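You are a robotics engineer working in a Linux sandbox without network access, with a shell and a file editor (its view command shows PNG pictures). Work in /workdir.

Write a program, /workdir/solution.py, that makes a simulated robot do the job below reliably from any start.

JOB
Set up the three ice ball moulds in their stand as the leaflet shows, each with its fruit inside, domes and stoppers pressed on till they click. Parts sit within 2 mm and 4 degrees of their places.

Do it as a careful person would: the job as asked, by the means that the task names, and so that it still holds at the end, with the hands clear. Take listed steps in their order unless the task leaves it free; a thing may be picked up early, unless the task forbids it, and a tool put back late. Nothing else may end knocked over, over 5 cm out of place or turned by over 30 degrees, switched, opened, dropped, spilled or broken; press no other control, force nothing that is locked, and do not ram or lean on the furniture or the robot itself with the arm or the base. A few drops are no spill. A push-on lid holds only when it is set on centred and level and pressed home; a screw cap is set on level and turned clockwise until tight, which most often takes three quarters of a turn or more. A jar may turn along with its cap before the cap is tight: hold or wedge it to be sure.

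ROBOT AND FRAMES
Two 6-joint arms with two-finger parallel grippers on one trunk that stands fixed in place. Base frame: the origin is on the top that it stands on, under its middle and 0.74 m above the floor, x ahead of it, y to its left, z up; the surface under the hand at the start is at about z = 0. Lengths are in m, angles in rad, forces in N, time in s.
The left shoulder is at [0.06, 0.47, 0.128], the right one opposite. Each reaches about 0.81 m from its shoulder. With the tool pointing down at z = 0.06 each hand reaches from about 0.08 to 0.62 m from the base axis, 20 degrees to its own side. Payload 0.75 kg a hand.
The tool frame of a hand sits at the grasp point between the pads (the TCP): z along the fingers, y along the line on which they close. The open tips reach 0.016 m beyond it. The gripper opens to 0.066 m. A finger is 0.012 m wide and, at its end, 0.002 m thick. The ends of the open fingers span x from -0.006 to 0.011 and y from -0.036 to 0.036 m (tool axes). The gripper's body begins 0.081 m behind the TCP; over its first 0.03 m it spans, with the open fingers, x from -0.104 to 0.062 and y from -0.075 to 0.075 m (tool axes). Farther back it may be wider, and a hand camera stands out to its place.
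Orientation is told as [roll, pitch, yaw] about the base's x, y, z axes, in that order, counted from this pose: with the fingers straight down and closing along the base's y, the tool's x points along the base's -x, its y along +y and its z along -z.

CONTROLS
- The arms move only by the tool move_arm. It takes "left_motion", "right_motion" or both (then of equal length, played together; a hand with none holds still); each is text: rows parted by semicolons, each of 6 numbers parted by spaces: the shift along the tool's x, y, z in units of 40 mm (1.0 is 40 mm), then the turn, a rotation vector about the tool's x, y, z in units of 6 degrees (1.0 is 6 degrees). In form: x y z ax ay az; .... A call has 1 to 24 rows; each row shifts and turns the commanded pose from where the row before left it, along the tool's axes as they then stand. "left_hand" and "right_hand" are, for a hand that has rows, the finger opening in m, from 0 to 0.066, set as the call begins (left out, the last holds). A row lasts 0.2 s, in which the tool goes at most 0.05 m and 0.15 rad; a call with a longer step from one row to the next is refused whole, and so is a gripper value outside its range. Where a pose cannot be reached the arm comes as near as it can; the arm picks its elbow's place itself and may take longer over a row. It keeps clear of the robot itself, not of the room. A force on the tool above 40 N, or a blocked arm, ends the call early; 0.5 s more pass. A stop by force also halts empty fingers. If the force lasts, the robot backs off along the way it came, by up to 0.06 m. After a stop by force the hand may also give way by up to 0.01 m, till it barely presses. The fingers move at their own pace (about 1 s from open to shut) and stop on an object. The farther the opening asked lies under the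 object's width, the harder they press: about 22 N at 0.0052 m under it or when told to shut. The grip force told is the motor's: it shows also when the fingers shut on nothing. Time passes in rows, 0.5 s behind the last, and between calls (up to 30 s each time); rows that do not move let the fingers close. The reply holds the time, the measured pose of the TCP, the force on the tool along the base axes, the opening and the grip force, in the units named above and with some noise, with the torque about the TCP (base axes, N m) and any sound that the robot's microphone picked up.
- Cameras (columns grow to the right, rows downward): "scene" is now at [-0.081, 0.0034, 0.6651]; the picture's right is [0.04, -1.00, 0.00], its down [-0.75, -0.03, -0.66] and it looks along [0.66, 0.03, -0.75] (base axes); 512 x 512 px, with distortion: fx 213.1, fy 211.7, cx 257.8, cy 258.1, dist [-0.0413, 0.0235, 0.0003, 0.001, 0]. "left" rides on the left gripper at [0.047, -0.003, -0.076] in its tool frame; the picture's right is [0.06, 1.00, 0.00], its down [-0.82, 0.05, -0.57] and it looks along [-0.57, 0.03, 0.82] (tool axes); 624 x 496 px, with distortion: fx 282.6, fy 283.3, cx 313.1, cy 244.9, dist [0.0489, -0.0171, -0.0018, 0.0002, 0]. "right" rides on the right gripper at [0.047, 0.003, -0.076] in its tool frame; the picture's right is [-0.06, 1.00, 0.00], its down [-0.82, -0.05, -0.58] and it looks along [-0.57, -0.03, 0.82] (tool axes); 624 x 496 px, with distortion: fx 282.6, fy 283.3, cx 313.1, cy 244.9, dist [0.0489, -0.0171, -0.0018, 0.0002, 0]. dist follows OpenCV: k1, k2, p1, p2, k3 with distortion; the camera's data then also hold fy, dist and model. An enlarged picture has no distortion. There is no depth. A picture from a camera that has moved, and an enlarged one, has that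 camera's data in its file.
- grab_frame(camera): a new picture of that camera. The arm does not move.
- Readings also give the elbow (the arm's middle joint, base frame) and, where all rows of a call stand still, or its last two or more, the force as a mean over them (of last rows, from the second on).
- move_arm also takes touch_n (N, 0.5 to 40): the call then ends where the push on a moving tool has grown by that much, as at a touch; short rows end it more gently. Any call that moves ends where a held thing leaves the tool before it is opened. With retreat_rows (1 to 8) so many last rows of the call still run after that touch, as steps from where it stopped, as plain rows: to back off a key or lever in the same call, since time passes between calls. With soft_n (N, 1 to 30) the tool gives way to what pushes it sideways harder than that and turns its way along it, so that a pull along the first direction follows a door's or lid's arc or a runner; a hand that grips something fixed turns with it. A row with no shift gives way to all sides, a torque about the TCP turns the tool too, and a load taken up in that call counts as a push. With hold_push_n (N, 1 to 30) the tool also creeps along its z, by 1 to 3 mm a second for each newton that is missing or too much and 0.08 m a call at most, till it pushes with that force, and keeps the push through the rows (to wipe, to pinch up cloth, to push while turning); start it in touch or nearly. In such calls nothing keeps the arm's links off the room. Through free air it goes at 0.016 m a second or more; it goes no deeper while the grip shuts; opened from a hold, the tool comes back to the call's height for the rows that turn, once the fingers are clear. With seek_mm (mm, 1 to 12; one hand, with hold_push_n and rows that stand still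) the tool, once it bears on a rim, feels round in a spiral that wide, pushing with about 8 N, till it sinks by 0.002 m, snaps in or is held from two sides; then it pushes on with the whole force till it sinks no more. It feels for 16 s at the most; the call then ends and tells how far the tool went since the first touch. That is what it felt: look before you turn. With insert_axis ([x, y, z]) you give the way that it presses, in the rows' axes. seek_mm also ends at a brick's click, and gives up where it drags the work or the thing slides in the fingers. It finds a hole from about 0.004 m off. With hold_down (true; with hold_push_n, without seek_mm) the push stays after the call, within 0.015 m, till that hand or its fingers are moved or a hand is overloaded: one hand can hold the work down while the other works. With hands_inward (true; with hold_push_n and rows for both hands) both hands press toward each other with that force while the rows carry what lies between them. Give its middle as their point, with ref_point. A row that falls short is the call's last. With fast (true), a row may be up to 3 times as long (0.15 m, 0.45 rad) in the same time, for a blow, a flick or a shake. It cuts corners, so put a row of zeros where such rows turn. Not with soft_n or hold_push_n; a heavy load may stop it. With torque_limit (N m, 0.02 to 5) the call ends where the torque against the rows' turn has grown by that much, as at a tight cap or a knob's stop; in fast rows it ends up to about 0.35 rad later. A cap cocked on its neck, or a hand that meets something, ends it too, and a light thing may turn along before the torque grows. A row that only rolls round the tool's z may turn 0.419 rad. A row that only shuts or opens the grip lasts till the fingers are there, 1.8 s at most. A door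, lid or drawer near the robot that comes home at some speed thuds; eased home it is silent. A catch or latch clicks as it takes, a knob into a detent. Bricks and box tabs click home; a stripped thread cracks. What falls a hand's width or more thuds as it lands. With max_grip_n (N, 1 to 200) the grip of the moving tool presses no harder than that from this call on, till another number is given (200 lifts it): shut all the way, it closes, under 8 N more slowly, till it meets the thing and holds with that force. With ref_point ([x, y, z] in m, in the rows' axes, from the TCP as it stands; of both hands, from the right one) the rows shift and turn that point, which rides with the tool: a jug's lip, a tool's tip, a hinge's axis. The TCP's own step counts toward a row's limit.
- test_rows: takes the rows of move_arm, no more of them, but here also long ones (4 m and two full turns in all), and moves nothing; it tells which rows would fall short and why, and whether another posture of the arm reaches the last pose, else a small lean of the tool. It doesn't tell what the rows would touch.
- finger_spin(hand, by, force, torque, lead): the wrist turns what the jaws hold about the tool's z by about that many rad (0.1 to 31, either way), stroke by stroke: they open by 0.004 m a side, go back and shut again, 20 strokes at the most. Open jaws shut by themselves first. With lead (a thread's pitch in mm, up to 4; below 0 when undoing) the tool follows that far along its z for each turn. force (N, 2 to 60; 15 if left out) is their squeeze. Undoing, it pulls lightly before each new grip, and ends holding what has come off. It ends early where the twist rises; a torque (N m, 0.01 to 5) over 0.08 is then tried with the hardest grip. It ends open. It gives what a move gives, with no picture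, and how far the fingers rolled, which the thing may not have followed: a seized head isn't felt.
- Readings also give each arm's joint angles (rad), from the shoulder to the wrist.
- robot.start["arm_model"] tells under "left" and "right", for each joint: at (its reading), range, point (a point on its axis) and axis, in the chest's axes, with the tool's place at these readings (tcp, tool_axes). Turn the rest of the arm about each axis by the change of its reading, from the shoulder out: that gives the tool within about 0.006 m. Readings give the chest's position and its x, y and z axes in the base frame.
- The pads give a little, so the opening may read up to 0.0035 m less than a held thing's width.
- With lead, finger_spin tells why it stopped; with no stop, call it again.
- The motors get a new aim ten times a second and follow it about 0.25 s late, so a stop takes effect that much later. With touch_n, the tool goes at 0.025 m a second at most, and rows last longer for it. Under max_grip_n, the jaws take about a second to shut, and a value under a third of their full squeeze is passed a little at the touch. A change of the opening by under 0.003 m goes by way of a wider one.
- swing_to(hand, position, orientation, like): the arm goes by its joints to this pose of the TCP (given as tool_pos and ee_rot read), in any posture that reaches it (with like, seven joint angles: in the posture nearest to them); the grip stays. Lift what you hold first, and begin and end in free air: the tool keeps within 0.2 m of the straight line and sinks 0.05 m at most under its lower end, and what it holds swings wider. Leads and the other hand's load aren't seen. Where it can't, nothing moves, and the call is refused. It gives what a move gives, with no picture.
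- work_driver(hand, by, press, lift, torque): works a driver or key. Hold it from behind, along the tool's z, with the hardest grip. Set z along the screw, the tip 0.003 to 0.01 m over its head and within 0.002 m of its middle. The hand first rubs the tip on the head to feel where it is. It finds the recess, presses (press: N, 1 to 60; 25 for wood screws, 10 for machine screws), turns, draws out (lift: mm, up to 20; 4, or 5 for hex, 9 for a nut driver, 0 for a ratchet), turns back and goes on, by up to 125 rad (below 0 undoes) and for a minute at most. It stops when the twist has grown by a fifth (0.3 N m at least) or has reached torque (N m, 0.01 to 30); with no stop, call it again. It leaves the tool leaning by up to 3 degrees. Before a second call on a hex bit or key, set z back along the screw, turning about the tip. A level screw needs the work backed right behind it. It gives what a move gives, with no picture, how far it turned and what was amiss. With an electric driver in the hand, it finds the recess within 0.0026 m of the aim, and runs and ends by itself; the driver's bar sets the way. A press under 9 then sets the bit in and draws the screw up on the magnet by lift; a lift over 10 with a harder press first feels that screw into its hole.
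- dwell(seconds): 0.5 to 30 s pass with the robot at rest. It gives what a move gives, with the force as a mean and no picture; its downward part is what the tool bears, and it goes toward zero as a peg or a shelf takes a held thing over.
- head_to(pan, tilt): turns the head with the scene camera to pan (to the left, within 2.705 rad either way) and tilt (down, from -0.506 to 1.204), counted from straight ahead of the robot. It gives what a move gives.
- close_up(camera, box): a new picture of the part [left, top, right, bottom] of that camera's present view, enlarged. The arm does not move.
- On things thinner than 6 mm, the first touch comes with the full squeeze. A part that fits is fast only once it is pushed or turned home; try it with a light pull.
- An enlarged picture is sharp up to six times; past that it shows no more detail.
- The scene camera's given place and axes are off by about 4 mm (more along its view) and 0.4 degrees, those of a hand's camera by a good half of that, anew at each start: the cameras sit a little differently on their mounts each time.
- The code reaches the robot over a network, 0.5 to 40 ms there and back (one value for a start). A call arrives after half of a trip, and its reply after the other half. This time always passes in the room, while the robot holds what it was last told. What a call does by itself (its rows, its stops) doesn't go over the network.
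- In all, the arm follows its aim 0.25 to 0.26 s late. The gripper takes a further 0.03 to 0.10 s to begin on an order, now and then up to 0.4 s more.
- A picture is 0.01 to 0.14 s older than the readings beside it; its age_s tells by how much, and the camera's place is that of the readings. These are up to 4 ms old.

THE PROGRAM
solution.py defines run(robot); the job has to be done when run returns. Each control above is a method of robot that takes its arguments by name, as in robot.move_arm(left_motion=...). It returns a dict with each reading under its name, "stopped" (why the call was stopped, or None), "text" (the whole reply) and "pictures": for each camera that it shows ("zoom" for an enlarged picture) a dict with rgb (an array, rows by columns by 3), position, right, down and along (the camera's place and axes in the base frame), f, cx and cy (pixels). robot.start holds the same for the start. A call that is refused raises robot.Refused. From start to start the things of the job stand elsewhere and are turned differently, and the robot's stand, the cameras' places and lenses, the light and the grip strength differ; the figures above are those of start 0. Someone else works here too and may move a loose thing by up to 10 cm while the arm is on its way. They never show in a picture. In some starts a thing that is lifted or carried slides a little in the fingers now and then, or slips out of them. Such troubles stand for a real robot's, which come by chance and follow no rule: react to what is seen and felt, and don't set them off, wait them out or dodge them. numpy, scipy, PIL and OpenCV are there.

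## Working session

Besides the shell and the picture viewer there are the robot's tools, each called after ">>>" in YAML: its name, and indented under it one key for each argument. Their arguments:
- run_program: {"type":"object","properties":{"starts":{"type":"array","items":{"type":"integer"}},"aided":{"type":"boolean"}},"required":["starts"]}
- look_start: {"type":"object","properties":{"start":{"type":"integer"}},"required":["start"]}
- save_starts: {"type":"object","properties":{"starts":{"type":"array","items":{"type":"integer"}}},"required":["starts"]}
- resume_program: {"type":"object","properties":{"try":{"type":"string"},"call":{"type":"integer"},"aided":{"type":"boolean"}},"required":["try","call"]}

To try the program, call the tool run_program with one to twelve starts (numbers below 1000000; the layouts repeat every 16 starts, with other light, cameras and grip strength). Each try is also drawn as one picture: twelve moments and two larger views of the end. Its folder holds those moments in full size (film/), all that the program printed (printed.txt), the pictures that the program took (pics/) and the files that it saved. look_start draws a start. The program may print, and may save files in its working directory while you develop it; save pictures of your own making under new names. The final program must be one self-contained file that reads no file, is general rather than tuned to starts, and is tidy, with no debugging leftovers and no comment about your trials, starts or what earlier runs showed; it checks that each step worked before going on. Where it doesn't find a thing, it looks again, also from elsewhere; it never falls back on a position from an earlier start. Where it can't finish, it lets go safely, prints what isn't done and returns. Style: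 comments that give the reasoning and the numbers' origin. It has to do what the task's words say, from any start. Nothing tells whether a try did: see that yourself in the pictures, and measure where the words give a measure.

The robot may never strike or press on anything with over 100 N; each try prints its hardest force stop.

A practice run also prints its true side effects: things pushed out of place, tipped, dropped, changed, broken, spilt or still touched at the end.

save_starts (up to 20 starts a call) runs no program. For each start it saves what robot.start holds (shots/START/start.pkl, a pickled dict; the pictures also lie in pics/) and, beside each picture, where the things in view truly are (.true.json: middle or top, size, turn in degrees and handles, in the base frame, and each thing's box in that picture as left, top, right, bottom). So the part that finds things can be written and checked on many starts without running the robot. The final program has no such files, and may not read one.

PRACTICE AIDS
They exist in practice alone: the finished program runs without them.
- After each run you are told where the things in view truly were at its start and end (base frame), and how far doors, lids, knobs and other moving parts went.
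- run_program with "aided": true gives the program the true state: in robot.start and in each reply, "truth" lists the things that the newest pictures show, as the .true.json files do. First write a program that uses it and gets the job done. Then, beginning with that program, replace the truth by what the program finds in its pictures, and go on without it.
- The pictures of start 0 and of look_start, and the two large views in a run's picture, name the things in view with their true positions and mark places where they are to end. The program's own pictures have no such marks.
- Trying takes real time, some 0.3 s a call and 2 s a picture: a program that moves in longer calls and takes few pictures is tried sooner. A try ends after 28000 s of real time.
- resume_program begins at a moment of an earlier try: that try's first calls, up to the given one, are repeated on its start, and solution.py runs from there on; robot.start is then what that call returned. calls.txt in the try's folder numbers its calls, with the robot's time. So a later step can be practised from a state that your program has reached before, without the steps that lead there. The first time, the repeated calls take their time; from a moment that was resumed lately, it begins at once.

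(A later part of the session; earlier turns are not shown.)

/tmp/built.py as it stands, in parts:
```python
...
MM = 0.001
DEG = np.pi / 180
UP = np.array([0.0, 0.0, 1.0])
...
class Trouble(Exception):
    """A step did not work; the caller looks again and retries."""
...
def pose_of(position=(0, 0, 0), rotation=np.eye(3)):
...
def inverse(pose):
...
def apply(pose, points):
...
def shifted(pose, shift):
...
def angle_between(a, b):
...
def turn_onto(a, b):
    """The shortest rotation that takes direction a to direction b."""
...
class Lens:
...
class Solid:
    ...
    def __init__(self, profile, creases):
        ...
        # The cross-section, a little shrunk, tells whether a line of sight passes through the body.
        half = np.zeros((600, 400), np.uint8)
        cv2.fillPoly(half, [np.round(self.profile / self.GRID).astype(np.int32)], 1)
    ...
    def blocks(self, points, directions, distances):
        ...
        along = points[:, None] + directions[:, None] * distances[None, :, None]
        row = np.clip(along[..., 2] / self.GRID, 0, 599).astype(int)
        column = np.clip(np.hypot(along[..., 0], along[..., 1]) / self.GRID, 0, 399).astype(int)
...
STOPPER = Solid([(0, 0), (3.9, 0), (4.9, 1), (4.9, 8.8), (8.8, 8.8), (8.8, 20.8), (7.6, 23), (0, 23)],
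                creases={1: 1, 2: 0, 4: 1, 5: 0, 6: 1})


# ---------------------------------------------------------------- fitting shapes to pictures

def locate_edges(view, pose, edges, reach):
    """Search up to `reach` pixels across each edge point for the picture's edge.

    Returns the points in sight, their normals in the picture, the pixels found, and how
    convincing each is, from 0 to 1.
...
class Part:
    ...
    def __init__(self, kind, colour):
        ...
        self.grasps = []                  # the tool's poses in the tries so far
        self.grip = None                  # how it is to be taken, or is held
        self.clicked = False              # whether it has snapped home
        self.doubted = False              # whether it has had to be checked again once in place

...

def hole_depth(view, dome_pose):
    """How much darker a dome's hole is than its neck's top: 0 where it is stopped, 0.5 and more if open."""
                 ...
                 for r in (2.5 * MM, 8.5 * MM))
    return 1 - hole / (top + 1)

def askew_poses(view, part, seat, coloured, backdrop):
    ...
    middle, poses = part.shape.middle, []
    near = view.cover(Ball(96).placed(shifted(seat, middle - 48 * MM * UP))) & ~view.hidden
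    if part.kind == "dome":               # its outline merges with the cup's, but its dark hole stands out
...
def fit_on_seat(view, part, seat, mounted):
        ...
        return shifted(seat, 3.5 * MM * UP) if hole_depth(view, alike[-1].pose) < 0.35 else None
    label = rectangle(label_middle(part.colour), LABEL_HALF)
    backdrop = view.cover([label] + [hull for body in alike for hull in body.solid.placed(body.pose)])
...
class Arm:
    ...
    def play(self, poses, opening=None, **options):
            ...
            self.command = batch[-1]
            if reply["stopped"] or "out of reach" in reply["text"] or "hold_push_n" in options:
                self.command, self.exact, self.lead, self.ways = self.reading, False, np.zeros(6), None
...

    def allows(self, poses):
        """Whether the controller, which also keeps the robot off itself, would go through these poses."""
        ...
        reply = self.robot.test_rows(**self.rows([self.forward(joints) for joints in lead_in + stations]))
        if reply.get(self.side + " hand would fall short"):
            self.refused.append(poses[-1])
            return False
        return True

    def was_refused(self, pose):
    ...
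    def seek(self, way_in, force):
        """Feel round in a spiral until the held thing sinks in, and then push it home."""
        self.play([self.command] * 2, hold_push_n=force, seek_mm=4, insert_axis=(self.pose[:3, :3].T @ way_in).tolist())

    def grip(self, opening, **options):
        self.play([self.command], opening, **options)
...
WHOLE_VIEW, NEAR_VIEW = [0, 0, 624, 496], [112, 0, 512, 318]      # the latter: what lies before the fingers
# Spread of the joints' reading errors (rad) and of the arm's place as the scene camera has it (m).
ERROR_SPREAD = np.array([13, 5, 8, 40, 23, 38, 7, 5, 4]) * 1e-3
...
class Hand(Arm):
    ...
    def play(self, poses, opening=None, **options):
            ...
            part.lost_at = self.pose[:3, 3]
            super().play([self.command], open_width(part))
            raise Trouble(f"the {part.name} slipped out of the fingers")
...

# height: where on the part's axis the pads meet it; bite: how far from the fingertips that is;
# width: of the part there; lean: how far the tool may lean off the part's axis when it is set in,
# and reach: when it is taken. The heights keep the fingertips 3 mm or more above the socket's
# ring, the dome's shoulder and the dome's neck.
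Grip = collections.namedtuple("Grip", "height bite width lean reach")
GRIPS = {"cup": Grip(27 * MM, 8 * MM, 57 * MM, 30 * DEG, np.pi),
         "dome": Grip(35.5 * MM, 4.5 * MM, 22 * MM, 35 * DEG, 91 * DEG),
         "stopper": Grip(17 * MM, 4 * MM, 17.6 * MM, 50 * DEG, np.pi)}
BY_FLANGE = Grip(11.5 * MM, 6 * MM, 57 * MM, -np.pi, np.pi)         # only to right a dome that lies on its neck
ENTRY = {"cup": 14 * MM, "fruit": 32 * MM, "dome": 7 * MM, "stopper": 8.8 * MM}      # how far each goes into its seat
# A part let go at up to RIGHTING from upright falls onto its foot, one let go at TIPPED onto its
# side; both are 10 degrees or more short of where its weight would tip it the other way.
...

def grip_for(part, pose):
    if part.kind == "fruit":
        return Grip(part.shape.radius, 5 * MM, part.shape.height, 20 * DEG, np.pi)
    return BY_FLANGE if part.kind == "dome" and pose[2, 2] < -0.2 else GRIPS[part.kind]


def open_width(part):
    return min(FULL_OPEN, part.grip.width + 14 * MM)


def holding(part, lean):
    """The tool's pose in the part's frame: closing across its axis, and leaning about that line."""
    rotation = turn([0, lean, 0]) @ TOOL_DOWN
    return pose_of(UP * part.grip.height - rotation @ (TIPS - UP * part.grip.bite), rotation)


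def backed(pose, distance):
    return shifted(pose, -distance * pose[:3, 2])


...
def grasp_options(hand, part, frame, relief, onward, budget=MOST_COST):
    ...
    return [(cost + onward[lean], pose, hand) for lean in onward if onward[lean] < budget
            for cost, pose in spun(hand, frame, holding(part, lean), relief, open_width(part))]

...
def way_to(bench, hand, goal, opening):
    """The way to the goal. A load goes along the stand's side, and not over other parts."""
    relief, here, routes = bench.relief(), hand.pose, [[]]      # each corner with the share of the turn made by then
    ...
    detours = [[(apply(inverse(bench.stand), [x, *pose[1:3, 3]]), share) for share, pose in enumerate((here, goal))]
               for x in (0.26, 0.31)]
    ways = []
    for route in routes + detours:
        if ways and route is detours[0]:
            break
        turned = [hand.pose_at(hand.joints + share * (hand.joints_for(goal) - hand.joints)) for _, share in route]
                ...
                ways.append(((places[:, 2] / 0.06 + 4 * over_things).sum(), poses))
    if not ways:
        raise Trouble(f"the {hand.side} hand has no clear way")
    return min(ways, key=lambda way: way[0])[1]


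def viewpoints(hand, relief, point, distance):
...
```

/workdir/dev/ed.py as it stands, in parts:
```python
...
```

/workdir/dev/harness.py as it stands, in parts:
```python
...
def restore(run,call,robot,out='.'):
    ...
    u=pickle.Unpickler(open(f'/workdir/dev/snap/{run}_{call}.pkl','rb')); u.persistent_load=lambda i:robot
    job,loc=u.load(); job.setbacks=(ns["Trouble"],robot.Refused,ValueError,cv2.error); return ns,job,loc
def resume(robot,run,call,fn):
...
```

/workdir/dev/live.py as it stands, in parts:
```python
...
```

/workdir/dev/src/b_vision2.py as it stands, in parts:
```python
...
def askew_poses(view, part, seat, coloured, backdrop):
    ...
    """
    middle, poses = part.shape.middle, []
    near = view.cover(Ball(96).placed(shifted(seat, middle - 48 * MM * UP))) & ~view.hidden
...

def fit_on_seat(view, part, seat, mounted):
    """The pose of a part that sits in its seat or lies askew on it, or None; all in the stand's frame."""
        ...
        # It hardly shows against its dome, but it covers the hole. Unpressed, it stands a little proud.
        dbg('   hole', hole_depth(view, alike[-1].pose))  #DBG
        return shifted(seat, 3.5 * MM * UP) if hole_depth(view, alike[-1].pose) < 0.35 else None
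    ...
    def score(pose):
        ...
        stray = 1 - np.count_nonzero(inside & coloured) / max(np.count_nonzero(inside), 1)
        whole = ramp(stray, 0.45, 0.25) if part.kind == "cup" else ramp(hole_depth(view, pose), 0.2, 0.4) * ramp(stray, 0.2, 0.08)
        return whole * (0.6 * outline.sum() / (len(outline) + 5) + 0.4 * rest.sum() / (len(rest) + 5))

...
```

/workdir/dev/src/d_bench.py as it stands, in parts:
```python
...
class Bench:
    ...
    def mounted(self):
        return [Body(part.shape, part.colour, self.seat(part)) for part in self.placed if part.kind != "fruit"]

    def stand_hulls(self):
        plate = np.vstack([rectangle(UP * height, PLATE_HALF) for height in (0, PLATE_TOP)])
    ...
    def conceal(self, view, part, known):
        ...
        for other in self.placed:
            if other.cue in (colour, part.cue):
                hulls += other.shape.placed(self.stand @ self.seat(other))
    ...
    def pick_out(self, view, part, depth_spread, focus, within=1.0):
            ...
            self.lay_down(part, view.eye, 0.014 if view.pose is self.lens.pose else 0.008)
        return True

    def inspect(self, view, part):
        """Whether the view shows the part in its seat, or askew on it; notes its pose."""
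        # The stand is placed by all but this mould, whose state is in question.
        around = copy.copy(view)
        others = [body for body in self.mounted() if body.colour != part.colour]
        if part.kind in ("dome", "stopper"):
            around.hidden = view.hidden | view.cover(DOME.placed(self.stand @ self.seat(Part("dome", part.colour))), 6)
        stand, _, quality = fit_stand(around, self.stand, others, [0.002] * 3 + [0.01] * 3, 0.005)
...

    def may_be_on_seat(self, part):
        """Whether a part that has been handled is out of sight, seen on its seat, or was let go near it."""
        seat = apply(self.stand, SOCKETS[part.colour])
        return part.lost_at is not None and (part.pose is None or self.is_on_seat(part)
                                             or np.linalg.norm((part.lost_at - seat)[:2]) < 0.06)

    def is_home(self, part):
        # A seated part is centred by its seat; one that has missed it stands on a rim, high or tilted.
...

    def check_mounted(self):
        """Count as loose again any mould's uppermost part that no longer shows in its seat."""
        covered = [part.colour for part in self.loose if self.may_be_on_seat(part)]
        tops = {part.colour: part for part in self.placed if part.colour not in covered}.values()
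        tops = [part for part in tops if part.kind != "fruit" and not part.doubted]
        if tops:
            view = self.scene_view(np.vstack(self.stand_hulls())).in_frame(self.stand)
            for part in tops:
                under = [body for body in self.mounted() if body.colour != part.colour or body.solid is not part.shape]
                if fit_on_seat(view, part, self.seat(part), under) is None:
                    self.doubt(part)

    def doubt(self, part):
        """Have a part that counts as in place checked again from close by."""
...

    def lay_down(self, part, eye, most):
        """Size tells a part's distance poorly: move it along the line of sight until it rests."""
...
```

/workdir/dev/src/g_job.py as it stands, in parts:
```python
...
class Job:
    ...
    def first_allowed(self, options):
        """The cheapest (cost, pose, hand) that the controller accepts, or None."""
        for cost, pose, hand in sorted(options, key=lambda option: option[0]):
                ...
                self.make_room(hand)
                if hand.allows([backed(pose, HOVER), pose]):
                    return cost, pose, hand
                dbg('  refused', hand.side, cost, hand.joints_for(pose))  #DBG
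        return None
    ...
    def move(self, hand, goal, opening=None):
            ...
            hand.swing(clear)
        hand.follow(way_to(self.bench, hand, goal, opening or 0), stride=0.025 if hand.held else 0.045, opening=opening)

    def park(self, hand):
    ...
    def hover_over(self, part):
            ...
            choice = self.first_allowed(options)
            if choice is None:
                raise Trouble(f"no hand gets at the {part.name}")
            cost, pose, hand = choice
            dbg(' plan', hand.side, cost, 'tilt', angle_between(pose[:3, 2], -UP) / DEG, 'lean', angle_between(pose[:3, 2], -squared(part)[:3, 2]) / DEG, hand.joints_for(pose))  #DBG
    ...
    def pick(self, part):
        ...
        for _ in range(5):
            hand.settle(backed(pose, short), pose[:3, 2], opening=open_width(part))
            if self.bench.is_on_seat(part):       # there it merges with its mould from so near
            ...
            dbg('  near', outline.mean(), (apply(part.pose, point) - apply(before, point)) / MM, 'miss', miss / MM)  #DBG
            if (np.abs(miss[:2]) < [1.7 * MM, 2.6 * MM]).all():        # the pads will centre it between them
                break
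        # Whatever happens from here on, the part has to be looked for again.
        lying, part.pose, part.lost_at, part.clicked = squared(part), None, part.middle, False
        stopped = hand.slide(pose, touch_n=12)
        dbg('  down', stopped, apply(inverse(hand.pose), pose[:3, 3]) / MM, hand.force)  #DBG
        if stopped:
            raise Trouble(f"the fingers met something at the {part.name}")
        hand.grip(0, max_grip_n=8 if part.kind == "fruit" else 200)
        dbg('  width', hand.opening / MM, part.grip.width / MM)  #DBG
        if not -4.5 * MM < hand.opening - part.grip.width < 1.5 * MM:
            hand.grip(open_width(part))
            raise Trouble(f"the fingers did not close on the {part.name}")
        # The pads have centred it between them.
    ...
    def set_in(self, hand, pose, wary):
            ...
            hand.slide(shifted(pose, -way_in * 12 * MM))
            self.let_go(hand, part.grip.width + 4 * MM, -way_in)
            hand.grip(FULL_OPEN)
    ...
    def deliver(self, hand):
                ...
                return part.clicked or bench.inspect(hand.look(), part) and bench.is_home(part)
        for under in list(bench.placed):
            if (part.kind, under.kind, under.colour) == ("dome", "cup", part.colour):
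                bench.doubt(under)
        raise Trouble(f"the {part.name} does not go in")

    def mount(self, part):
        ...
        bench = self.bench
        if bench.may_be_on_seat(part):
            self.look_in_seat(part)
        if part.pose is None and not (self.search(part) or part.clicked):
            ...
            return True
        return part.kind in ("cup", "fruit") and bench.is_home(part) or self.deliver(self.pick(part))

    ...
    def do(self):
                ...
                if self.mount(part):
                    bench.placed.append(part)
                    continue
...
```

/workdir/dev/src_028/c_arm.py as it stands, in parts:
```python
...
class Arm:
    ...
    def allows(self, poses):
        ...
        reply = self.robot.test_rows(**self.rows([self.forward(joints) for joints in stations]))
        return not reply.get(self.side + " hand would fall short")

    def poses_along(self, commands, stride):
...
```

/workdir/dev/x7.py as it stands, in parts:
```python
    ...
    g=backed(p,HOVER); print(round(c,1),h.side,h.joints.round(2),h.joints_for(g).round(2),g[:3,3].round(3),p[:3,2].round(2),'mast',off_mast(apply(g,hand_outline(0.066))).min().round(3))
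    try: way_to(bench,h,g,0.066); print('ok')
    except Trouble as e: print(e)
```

```bash
cd /workdir/dev; cp -r src src_032; cat > /tmp/e1.py <<'EOF'
from ed import edit
edit('b_vision.py',
("np.zeros((600, 400), np.uint8)","np.zeros((900, 400), np.uint8)"),
("self.GRID, 0, 599)","self.GRID, 0, 899)"),
("creases={1: 1, 2: 0, 4: 1, 5: 0, 6: 1})\n",'''creases={1: 1, 2: 0, 4: 1, 5: 0, 6: 1})
# What a cup becomes once the dome, and then the stopper, has clicked on.
MOULD = [(0, 0), (27, 0), (28.5, 1.5), (28.5, 36), (28.5, 45), (23.5, 45), (21.4, 49.2), (18.7, 52.5),
         (15.2, 55.1), (11, 57), (11, 70)]
JOINED = {"dome": Solid(MOULD + [(6.2, 70), (5.2, 69), (5.2, 56), (0, 56)],
                        creases={1: 1, 2: 0, 3: 0, 4: 1, 5: -1, 10: 1, 12: -1}),
          "stopper": Solid(MOULD + [(8.8, 70), (8.8, 82), (7.6, 84.2), (0, 84.2)],
                           creases={1: 1, 2: 0, 3: 0, 4: 1, 5: -1, 10: 1, 12: 0, 13: 1})}
'''))
edit('b_vision2.py',
(("def hole_depth(","    return 1 - hole"),'''def hole_depth(view, pose, height=DOME.height):
    """How much darker the hole in a neck of that height is than its top: 0 if stopped, 0.5 and more if open."""
    hole, top = (np.median(sample(view.rgb.max(axis=2), view.project(apply(pose, r * circle(24) + height * UP))))
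                 for r in (2.5 * MM, 8.5 * MM))
'''),
(("        dbg('   hole'","    label = rectangle"),'''        stopped = any(hole_depth(view, body.pose, body.solid.height) < 0.35 for body in alike)
        return shifted(seat, 3.5 * MM * UP) if stopped else None
'''),
("near = view.cover(Ball(96).placed(shifted(seat, middle - 48 * MM * UP))) & ~view.hidden",
 "around = Ball(part.shape.height / MM + 56)\n    near = view.cover(around.placed(shifted(seat, middle - around.middle))) & ~view.hidden"),
("        self.grip = None                  # how it is to be taken, or is held\n",
 "        self.snags = 0                    # how often the fingers have not got round it\n        self.grip = None                  # how it is to be taken, or is held\n"),
("# whether it has had to be checked again once in place","# whether it has been checked again since it last grew"))
edit('c_arm.py',
(('''            if reply["stopped"] or "out of reach"''',"    def allows("),'''            stopped = reply["stopped"] or "out of reach" in reply["text"] and "it is not where it was sent"
            if stopped or "hold_push_n" in options:
                self.command, self.exact, self.lead, self.ways = self.reading, False, np.zeros(6), None
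                return stopped or None
        return None

'''),
(('''        self.play([self.command] * 2, hold_push_n''',"    def grip("),'''        axis = (self.pose[:3, :3].T @ way_in).tolist()
        if not self.play([self.command] * 2, hold_push_n=force, seek_mm=4, insert_axis=axis):
            # A search that runs out leaves the commanded pose deep in the work; a stop resets it.
            self.slide(shifted(self.pose, 0.008 * way_in), stride=0.002, touch_n=1)

'''))
edit('e_hand.py',("super().play([self.command], open_width(part))","super().play([self.command], part.grip.width + EASE)"),
("# Spread of the joints'","EASE = 4.5 * MM                           # opened by this much the fingers are free, and still fit into a cup\n# Spread of the joints'"))
edit('d_bench.py',
('''for part in self.placed if part.kind != "fruit"]

''','''for part in self.placed if part.kind == "cup"]

    def cup_of(self, part):
        return next(other for other in self.parts if (other.kind, other.colour) == ("cup", part.colour))

    def count_in(self, part):
        """Note that the part is in place. What clicks on is one body with its cup from then on."""
        self.placed.append(part)
        if part.kind in JOINED:
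            cup = self.cup_of(part)
            cup.shape, cup.doubted = JOINED[part.kind], False

'''),
("            if other.cue in (colour, part.cue):","            if other.kind not in JOINED and other.cue in (colour, part.cue):"),
('''        if part.kind in ("dome", "stopper"):
            around.hidden''','''        if part.kind != "fruit" and part.shape is not CUP:
            around.hidden'''),
(("    def may_be_on_seat(","    def is_home("),'''    def may_be_on_seat(self, part):
        """Whether the part was seen on its seat, or left the hand near it."""
        seat = apply(self.stand, SOCKETS[part.colour])
        return self.is_on_seat(part) or part.lost_at is not None and np.linalg.norm((part.lost_at - seat)[:2]) < 0.06

'''),
(("    def check_mounted(","    def doubt("),'''    def check_mounted(self):
        """Count as loose again any cup, with what it carries, that does not show straight in its socket."""
        covered = [part.colour for part in self.loose if self.may_be_on_seat(part)]
        cups = [part for part in self.placed if part.kind == "cup" and not part.doubted and part.colour not in covered]
        if cups:
            view = self.scene_view(np.vstack(self.stand_hulls())).in_frame(self.stand)
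            for cup in cups:
                pose = fit_on_seat(view, cup, self.seat(cup), [])
                dbg('   mounted', cup.colour, pose is not None and np.array(gap_between(pose, self.seat(cup))) / [MM, DEG])  #DBG
                if pose is None or np.greater(gap_between(pose, self.seat(cup)), (6 * MM, 7 * DEG)).any():
                    self.doubt(cup)

'''))
edit('f_plan.py',
(("# height: where on the part's axis","ENTRY = "),'''# height: where on the part's axis the pads meet it; bite: how far from the fingertips that is;
# width: of the part there; lean: how far the tool may lean off the part's axis when it is set in,
# and reach: when it is taken; play: how much wider the fingers are then. The heights keep the
# fingertips 2.5 mm or more above the socket's ring, the dome's shoulder and the dome's neck.
PLAY_AROUND = 14 * MM
Grip = collections.namedtuple("Grip", "height bite width lean reach play", defaults=[np.pi, PLAY_AROUND])
GRIPS = {"cup": Grip(27 * MM, 8 * MM, 57 * MM, 30 * DEG),
         "dome": Grip(35.5 * MM, 4.5 * MM, 22 * MM, 35 * DEG, 91 * DEG),
         "stopper": Grip(18 * MM, 4.5 * MM, 17.6 * MM, 50 * DEG)}
BY_FLANGE = Grip(11.5 * MM, 6 * MM, 57 * MM, -np.pi)         # only to right a dome that lies on its neck
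'''),
(("def grip_for(","def holding("),'''def grip_for(part, pose):
    """How to take the part. After a snag, every other try is with the fingers barely open."""
    tight = part.snags % 2
    if part.kind == "fruit":
        grip = Grip(part.shape.radius, 2.5 * MM if tight else 5 * MM, part.shape.height, 20 * DEG)
    else:
        grip = BY_FLANGE if part.kind == "dome" and pose[2, 2] < -0.2 else GRIPS[part.kind]
    return grip._replace(play=EASE) if tight else grip


def take_width(part):
    return min(FULL_OPEN, part.grip.width + part.grip.play)


def open_width(part):
    return min(FULL_OPEN, part.grip.width + PLAY_AROUND)


'''),
("spun(hand, frame, holding(part, lean), relief, open_width(part))]","spun(hand, frame, holding(part, lean), relief, take_width(part))]"),
('"""The way to the goal. A load goes','"""The way to the goal, or None. A load goes'),
('''               for x in (0.26, 0.31)]
''','''               for x in (0.26, 0.31)]
    # Or it is drawn in toward its shoulder to get round the mast.
    drawn_in = [apply(inverse(bench.stand), pose[:3, 3] + [0, np.sign(hand.shoulder[1]) * 0.09, 0]) for pose in (here, goal)]
    detours += [[(spot, share)] for share, spot in enumerate(drawn_in)]
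'''),
('''    if not ways:
        raise Trouble(f"the {hand.side} hand has no clear way")
    dbg('  ways', [round(w[0]) for w in ways], np.array([p[2, 3] for p in min(ways, key=lambda way: way[0])[1]][::2]) / MM if hand.held else '')  #DBG
    return min(ways, key=lambda way: way[0])[1]
''','''    return min(ways, key=lambda way: way[0], default=(0, None))[1]
'''))
edit('c_arm.py',('''        if reply.get(self.side + " hand would fall short"):
            self.refused.append(poses[-1])
            return False
        return True
''','''        return not reply.get(self.side + " hand would fall short")
'''))
edit('g_job.py',
('''that the controller accepts, or None."""''','''that has a clear way and that the controller accepts, or None."""'''),
('''                if hand.allows([backed(pose, HOVER), pose]):
                    return cost, pose, hand
''','''                hover = backed(pose, HOVER)
                if way_to(self.bench, hand, hover, 0 if hand.held else FULL_OPEN) and hand.allows([hover, pose]):
                    return cost, pose, hand
                hand.refused.append(pose)
'''),
('''        hand.follow(way_to(self.bench, hand, goal, opening or 0), stride=0.025 if hand.held else 0.045, opening=opening)
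''','''        way = way_to(self.bench, hand, goal, opening or 0)
        if way is None:
            raise Trouble(f"the {hand.side} hand has no clear way")
        hand.follow(way, stride=0.025 if hand.held else 0.045, opening=opening)
'''),
('''                return True
        pose = None
''','''                return True
        self.look_in_seat(part)
        if part.pose is not None:
            return True
        pose = None
'''),
('''            if choice is None:
                raise Trouble(f"no hand gets''','''            if choice is None:
                part.snags += 1
                raise Trouble(f"no hand gets'''),
("pose[:3, 2], opening=open_width(part))","pose[:3, 2], opening=take_width(part))"),
("            if (np.abs(miss[:2]) < [1.7 * MM, 2.6 * MM]).all():        # the pads will centre it between them\n",
 "            # Along the line on which they close, the pads will centre it.\n            if (np.abs(miss[:2]) < [1.7 * MM, min(2.6 * MM, part.grip.play / 3)]).all():\n"),
("lying, part.pose, part.lost_at, part.clicked = squared(part), None, part.middle, False","lying, part.pose, part.lost_at = squared(part), None, part.middle"),
('''        if stopped:
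            raise Trouble(f"the fingers met''','''        if stopped:
            part.snags += 1
            raise Trouble(f"the fingers met'''),
('''            hand.grip(open_width(part))
            raise Trouble(f"the fingers did not''','''            part.snags += 1
            hand.grip(take_width(part))
            raise Trouble(f"the fingers did not'''),
("self.let_go(hand, part.grip.width + 4 * MM, -way_in)","self.let_go(hand, part.grip.width + EASE, -way_in)"),
(("        for under in list(bench.placed):","        raise Trouble(f\"the {part.name} does not go in"),'''        if part.kind in JOINED:
            bench.doubt(bench.cup_of(part))
'''),
(("        if bench.may_be_on_seat(part):\n","        return part.kind in (\"cup\", \"fruit\")"),'''        if part.clicked:                  # in an attempt that was cut short afterwards
            return True
        if bench.may_be_on_seat(part):
            self.look_in_seat(part)
        if part.pose is None and not self.search(part):
            raise Trouble(f"the {part.name} is nowhere to be seen")
'''),
("bench.placed.append(part)","bench.count_in(part)"))
EOF
PYTHONPATH=. python3 /tmp/e1.py; python3 build.py /tmp/built.py; python3 x7.py 2>&1 | tail -12 | cut -c1-150
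```

```text
2211 lines; over 120: 20
1 4 5.7 -40 [-0.26  0.97  0.  ] [ 0.62  0.17 -0.77] min clearance -0.5
Traceback (most recent call last):
  File "/workdir/dev/x7.py", line 16, in <module>
    o=sorted([x for h in job.hands for x in pick_options(bench,h,part)],key=lambda x:x[0])
                                            ~~~~~~~~~~~~^^^^^^^^^^^^^^
  File "/workdir/dev/src/f_plan.py", line 121, in pick_options
    relief, part.grip = bench.relief(without=part), grip_for(part, part.pose)
                                                    ~~~~~~~~^^^^^^^^^^^^^^^^^
  File "/workdir/dev/src/f_plan.py", line 31, in grip_for
    tight = part.snags % 2
            ^^^^^^^^^^
AttributeError: 'Part' object has no attribute 'snags'
```

```bash
cd /workdir/dev; cat > /tmp/e1.py <<'EOF'
from ed import edit
edit('d_bench.py',
(("    def doubt(","    def lay_down("),'''    def doubt(self, cup):
        """Have a cup that counts as in place checked again from close by, and its fruit too while it is open."""
        dbg(' doubt', cup.name)  #DBG
        for part in list(self.placed):
            if part is cup or part.colour == cup.colour and cup.shape is CUP:
                self.placed.remove(part)
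                part.pose, part.doubted = None, True

'''))
EOF
PYTHONPATH=. python3 /tmp/e1.py; sed -i 's/job,loc=u.load(); job.setbacks/job,loc=u.load(); [p.__dict__.setdefault("snags",0) for p in job.bench.parts]; job.setbacks/' harness.py; sed -i "s/try: way_to(bench,h,g,0.066); print('ok')/try: print(way_to(bench,h,g,0.066) is not None)/" x7.py; python3 x7.py 2>&1 | tail -12 | cut -c1-150 | paste - - | cut -c1-20,100-
cat > t.py <<'EOF'
from seat_lib import *
import time
ns['dbg']=lambda *a:log.append(a)
for r in recs('031'):
    if r['kind'] in('dome','stopper') and r['cam']=='scene':
        v,part,seat,m=setup(r); cup=Part('cup',part.colour); cup.shape=JOINED[part.kind]; seat=pose_of(SOCKETS[part.colour]); log=[]; t=time.time(); p=fit_on_seat(v,cup,seat,[]); t=time.time()-t
        print(r['run'][-2:],r['call'],part.name,f'{t:.1f}s',np.round(log[-1][1:],2),p is not None and (np.array(gap_between(p,seat))/[MM,DEG]).round(1),end=' | ')
EOF
python3 t.py
```

```text
5.2 left [-0.16 -0.3.065] [ 0.64  0.   -0.77] mast 0.019	True
5.2 left [-0.16 -0.3.057] [ 0.77  0.   -0.64] mast 0.019	True
5.4 left [-0.16 -0.3.062] [ 0.64  0.   -0.77] mast 0.019	True
10.6 left [-0.16 -0.0.08 ] [ 0.  0. -1.] mast 0.038	True
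10.6 left [-0.16 -0.0.08 ] [ 0.  0. -1.] mast 0.019	True
10.7 left [-0.16 -0.0.079] [-0.17 -0.   -0.98] mast 0.059	True
13 837 pink dome 0.1s [0.8 0.8] [2.1 0.3] | 13 865 pink dome 0.1s [0.8 0.8] [2.  0.3] | 13 894 pink dome 0.1s [0.8 0.8] [1.  0.2] | 13 894 teal dome 0.1s [0.81 0.81] [1.2 0.1] | 13 923 pink dome 0.1s [0.8 0.8] [1.  0.3] | 13 923 teal dome 0.1s [0.8 0.8] [1.2 0.1] | 13 970 pink stopper 0.1s [0.76 0.76] [0.9 0.2] | 13 970 teal dome 0.1s [0.79 0.79] [1.2 0.1] | 13 1000 pink stopper 0.1s [0.77 0.77] [1.2 0.3] | 13 1000 teal dome 0.1s [0.67 0.67] [1.2 0.4] | 13 1127 pink stopper 0.1s [0.76 0.76] [1.3 0.3] | 13 1157 pink stopper 0.1s [0.76 0.76] [1.  0.2] | 13 1157 teal stopper 0.1s [0.74 0.74] [1.  0.4] | 16 381 blue dome 0.0s [0.82 0.82] [0.7 0.8] | 16 409 blue dome 0.1s [0.83 0.83] [0.9 1.1] | 16 441 blue dome 0.0s [0.79 0.79] [1.5 0.9] | 16 441 pink dome 0.0s [0.82 0.82] [0.6 0.4] | 16 466 blue dome 0.0s [0.8 0.8] [1.4 0.9] | 16 466 pink dome 0.0s [0.82 0.82] [0.4 0.4] | 16 575 blue dome 0.1s [0.81 0.81] [1.4 1.1] | 16 575 pink dome 0.1s [0.81 0.81] [0.5 0.4] | 16 682 blue dome 0.1s [0.81 0.81] [1.4 1. ] | 16 682 pink dome 0.1s [0.81 0.81] [0.5 0.4] | 16 805 blue dome 0.1s [0.81 0.81] [1.4 1.1] | 16 805 pink dome 0.1s [0.81 0.81] [0.5 0.4] | 16 892 blue dome 0.1s [0.81 0.81] [1.4 0.9] | 16 892 pink dome 0.1s [0.81 0.81] [0.5 0.4] | 16 904 blue dome 0.1s [0.81 0.81] [1.4 1. ] | 16 904 pink dome 0.1s [0.81 0.81] [0.5 0.4] | 16 915 blue dome 0.1s [0.81 0.81] [1.4 1.3] | 16 915 pink dome 0.1s [0.82 0.82] [0.5 0.4] | 16 929 blue dome 0.1s [0.81 0.81] [1.4 1.1] | 16 929 pink dome 0.1s [0.81 0.81] [0.5 0.4] | 16 943 blue dome 0.1s [0.81 0.81] [1.4 1.1] | 16 943 pink dome 0.1s [0.81 0.81] [0.4 0.4] | 16 967 blue dome 0.1s [0.81 0.81] [1.4 1.4] | 16 967 pink dome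 0.1s [0.82 0.82] [0.5 0.4] | 16 994 blue dome 0.1s [0.81 0.81] [1.4 1.1] | 16 994 pink dome 0.1s [0.82 0.82] [0.5 0.4] | 16 1023 blue stopper 0.1s [0.78 0.78] [1.7 0.5] | 16 1023 pink dome 0.1s [0.82 0.82] [0.3 0.4] | 16 1048 blue stopper 0.1s [0.78 0.78] [1.7 0.5] | 16 1048 pink dome 0.1s [0.82 0.82] [0.4 0.4] | 16 1075 blue stopper 0.1s [0.78 0.78] [1.7 0.5] | 16 1075 pink dome 0.1s [0.82 0.82] [0.4 0.4] | 16 1116 blue stopper 0.1s [0.79 0.79] [1.4 0.5] | 16 1116 pink stopper 0.1s [0.79 0.79] [0.8 1. ] | 
```

```bash
cd /workdir/dev; cat > t.py <<'EOF'
from seat_lib import *
import time
L=pickle.load(open('/workdir/runs/032_start23/log08.pkl','rb')); S=pickle.load(open('/workdir/runs/032_start23/log00.pkl','rb'))[0][2]
print([(i+800,l[1].get('camera'),l[1].get('box')) for i,l in enumerate(L[:10]) if l[0]=='close_up'])
def pic(l):
    p=dict(l[2]['pictures']['zoom']); p['rgb']=cv2.imdecode(p['rgb'],1); return p
ns['dbg']=lambda *a:log.append(a); ims=[]
for c in (805,808):
    p=pic(L[c-800]); v=View(p,camera_pose(p)); m=[Body(JOINED['stopper'],k,pose_of(SOCKETS[k])) for k in('blue','pink')]
    st,_,q=fit_stand(v,pose_of([0.28,0.05,0]),m,[0.01,0.01,0.006,0.01,0.01,0.1],0.008); v=v.in_frame(st)
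    cup=Part('cup','teal'); cup.shape=JOINED['dome']; seat=pose_of(SOCKETS['teal']); log=[]; t=time.time(); r=fit_on_seat(v,cup,seat,[])
    print(c,q,time.time()-t,log[-1],r is not None and (np.array(gap_between(r,seat))/[MM,DEG]).round(1)); ims.append(draw(v,cup,[r],seat,half=0.07))
sheet(ims,2,'s1.png')
EOF
python3 t.py
```

```text
[(805, 'scene', [173, 222, 340, 391]), (806, 'scene', [70, 214, 255, 371]), (807, 'scene', [294, 231, 478, 415]), (808, 'scene', [223, 267, 302, 310])]
805 0.6464728989228681 0.6308324337005615 ('   on seat', np.float64(0.3523599717843141), np.float64(0.6045412040414114)) [36.7 48.4]
808 0.6162071591176798 0.6962826251983643 ('   on seat', np.float64(0.21119679960598237), np.float64(0.4475121034281845)) [12.8 24.6]
```

View /workdir/view/s1.png

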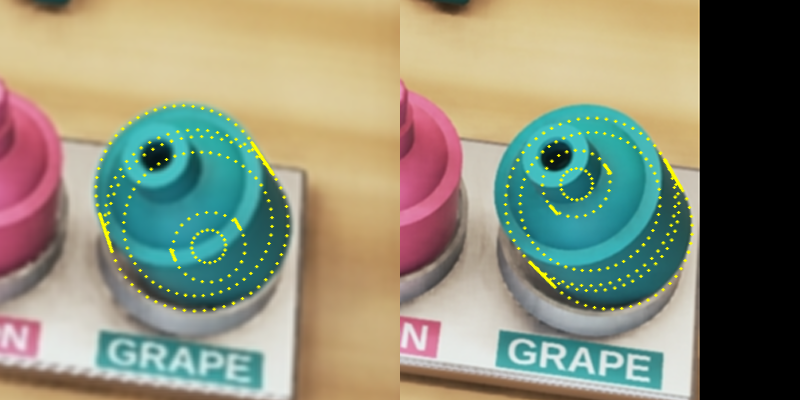

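```bash
cd /workdir/dev; cat > /tmp/e1.py <<'EOF'
from ed import edit
edit('b_vision.py',("                           creases={1: 1, 2: 0, 3: 0, 4: 1, 5: -1, 10: 1, 12: 0, 13: 1})}\n",
"                           creases={1: 1, 2: 0, 3: 0, 4: 1, 5: -1, 10: 1, 12: 0, 13: 1})}\nOPEN_NECKED = (DOME, JOINED[\"dome\"])\n"))
edit('b_vision2.py',
(("def hole_depth(","    return 1 - hole"),'''def hole_depth(view, shape, pose):
    """How much darker the hole in its neck is than the neck's top: 0 if stopped, 0.5 and more if open."""
    rings = [apply(pose, radius * circle(24) + shape.height * UP) for radius in (2.5 * MM, 8.5 * MM)]
    hole, top = np.median(sample(view.rgb.max(axis=2), view.project(rings)), axis=1)
'''),
("hole_depth(view, body.pose, body.solid.height)","hole_depth(view, body.solid, body.pose)"),
(("    middle, poses = part.shape.middle, []","def fit_on_seat("),'''    shape, poses = part.shape, []
    around = Ball(shape.height / MM + 56)
    near = view.cover(around.placed(shifted(seat, shape.middle - around.middle))) & ~view.hidden
    near &= coloured | ~view.cover(RING.placed(pose_of(SOCKETS[part.colour])))        # the ring may hide its foot
    if shape in OPEN_NECKED:              # its dark hole stands out better than its outline
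        mark, spots = shape.height * UP, spots_of(view, "dark", 5 * MM * view.scale(seat[:3, 3]))
        pixels = [pixel for pixel in spots if near[pixel[1], pixel[0]]][:4]
    else:
        mark, pixels = shape.middle, [centroid(coloured & near & ~backdrop)]
    for pixel, axis, rise in itertools.product(pixels, ASKEW_AXES, (3 * MM, 12 * MM)):
        pose = shifted(seat, shape.middle + rise * UP) @ pose_of(rotation=turn_onto(UP, axis)) @ pose_of(-shape.middle)
        poses.append(shifted(pose, view.on_level(pixel, apply(pose, mark)[2]) - apply(pose, mark)))

    def likeness(pose):
        alike = overlap((view.cover(shape.placed(pose)) | backdrop) & near, coloured & near)
        return alike + (0.3 * min(hole_depth(view, shape, pose), 0.5) if shape in OPEN_NECKED else 0)

    return sorted([pose for pose in poses if gap_between(pose, seat)[0] < 0.035], key=likeness)[-14:]


'''),
(('''        whole = ramp(stray, 0.45''',"        return whole * (0.6"),'''        whole = ramp(stray, 0.45, 0.25) if part.kind == "cup" else ramp(stray, 0.2, 0.08)
        if part.shape in OPEN_NECKED:
            whole *= ramp(hole_depth(view, part.shape, pose), 0.2, 0.4)
'''))
EOF
PYTHONPATH=. python3 /tmp/e1.py; python3 t.py; cat > t2.py <<'EOF'
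from seat_lib import *
ns['dbg']=lambda *a:log.append(a)
def f(p,part,seat): return p is not None and (str(((apply(p,part.shape.middle)-apply(seat,part.shape.middle))/MM).round(0)),round(angle_between(p[:3,2],UP)/DEG))
for r in recs('031'):
    if r['call'] in (65,68,372,429,474,707,868,469,899,923) and r['kind']!='fruit':
        v,part,seat,m=setup(r); log=[]; p=fit_on_seat(v,part,seat,m)
        print(r['run'][-2:],r['call'],part.name,np.round(log[-1][1:],2),f(p,part,seat))
EOF
python3 t2.py
```

```text
[(805, 'scene', [173, 222, 340, 391]), (806, 'scene', [70, 214, 255, 371]), (807, 'scene', [294, 231, 478, 415]), (808, 'scene', [223, 267, 302, 310])]
805 0.6464728989228681 2.277336359024048 ('   on seat', np.float64(0.0), np.float64(0.831087180442152)) [11.  23.5]
808 0.6162071591176798 2.2835896015167236 ('   on seat', np.float64(0.0), np.float64(0.8154775739074605)) [11.  25.3]
13 65 blue cup [0.42 0.71] ('[1. 2. 6.]', 15)
13 68 blue cup [0.36 0.75] ('[1. 1. 5.]', 16)
13 372 blue dome [0.   0.82] ('[-1.  1.  2.]', 36)
13 429 blue dome [0.   0.07] False
13 474 blue dome [0.   0.31] False
13 707 blue dome [0.   0.82] ('[-3.  2.  2.]', 40)
13 868 teal dome [0.   0.82] ('[-2.  1.  4.]', 18)
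13 923 pink dome [0.81 0.81] ('[ 0. -1.  0.]', 0)
13 923 teal dome [0.79 0.79] ('[-1. -0. -1.]', 0)
16 469 teal dome [0.   0.81] ('[3. 2. 2.]', 38)
16 899 teal dome [0.   0.78] ('[3. 2. 2.]', 39)
16 923 teal dome [0.   0.81] ('[3. 3. 3.]', 37)
```

```bash
cd /workdir/dev; cat > /tmp/e1.py <<'EOF'
from ed import edit
line="    near &= coloured | ~view.cover(RING.placed(pose_of(SOCKETS[part.colour])))        # the ring may hide its foot\n"
edit('b_vision2.py',(line,""),("    for pixel, axis, rise in itertools.product(pixels",line+"    for pixel, axis, rise in itertools.product(pixels"))
EOF
PYTHONPATH=. python3 /tmp/e1.py; python3 t.py | tail -2; python3 t2.py | grep -c False; cp live.py ../solution.py; python3 build.py /tmp/built.py
```

```text
805 0.6464728989228681 1.4860243797302246 ('   on seat', np.float64(0.0), np.float64(0.831087180442152)) [11.  23.5]
808 0.6162071591176798 1.700753927230835 ('   on seat', np.float64(0.0), np.float64(0.8154775739074605)) [11.  25.3]
0
2217 lines; over 120: 18
```

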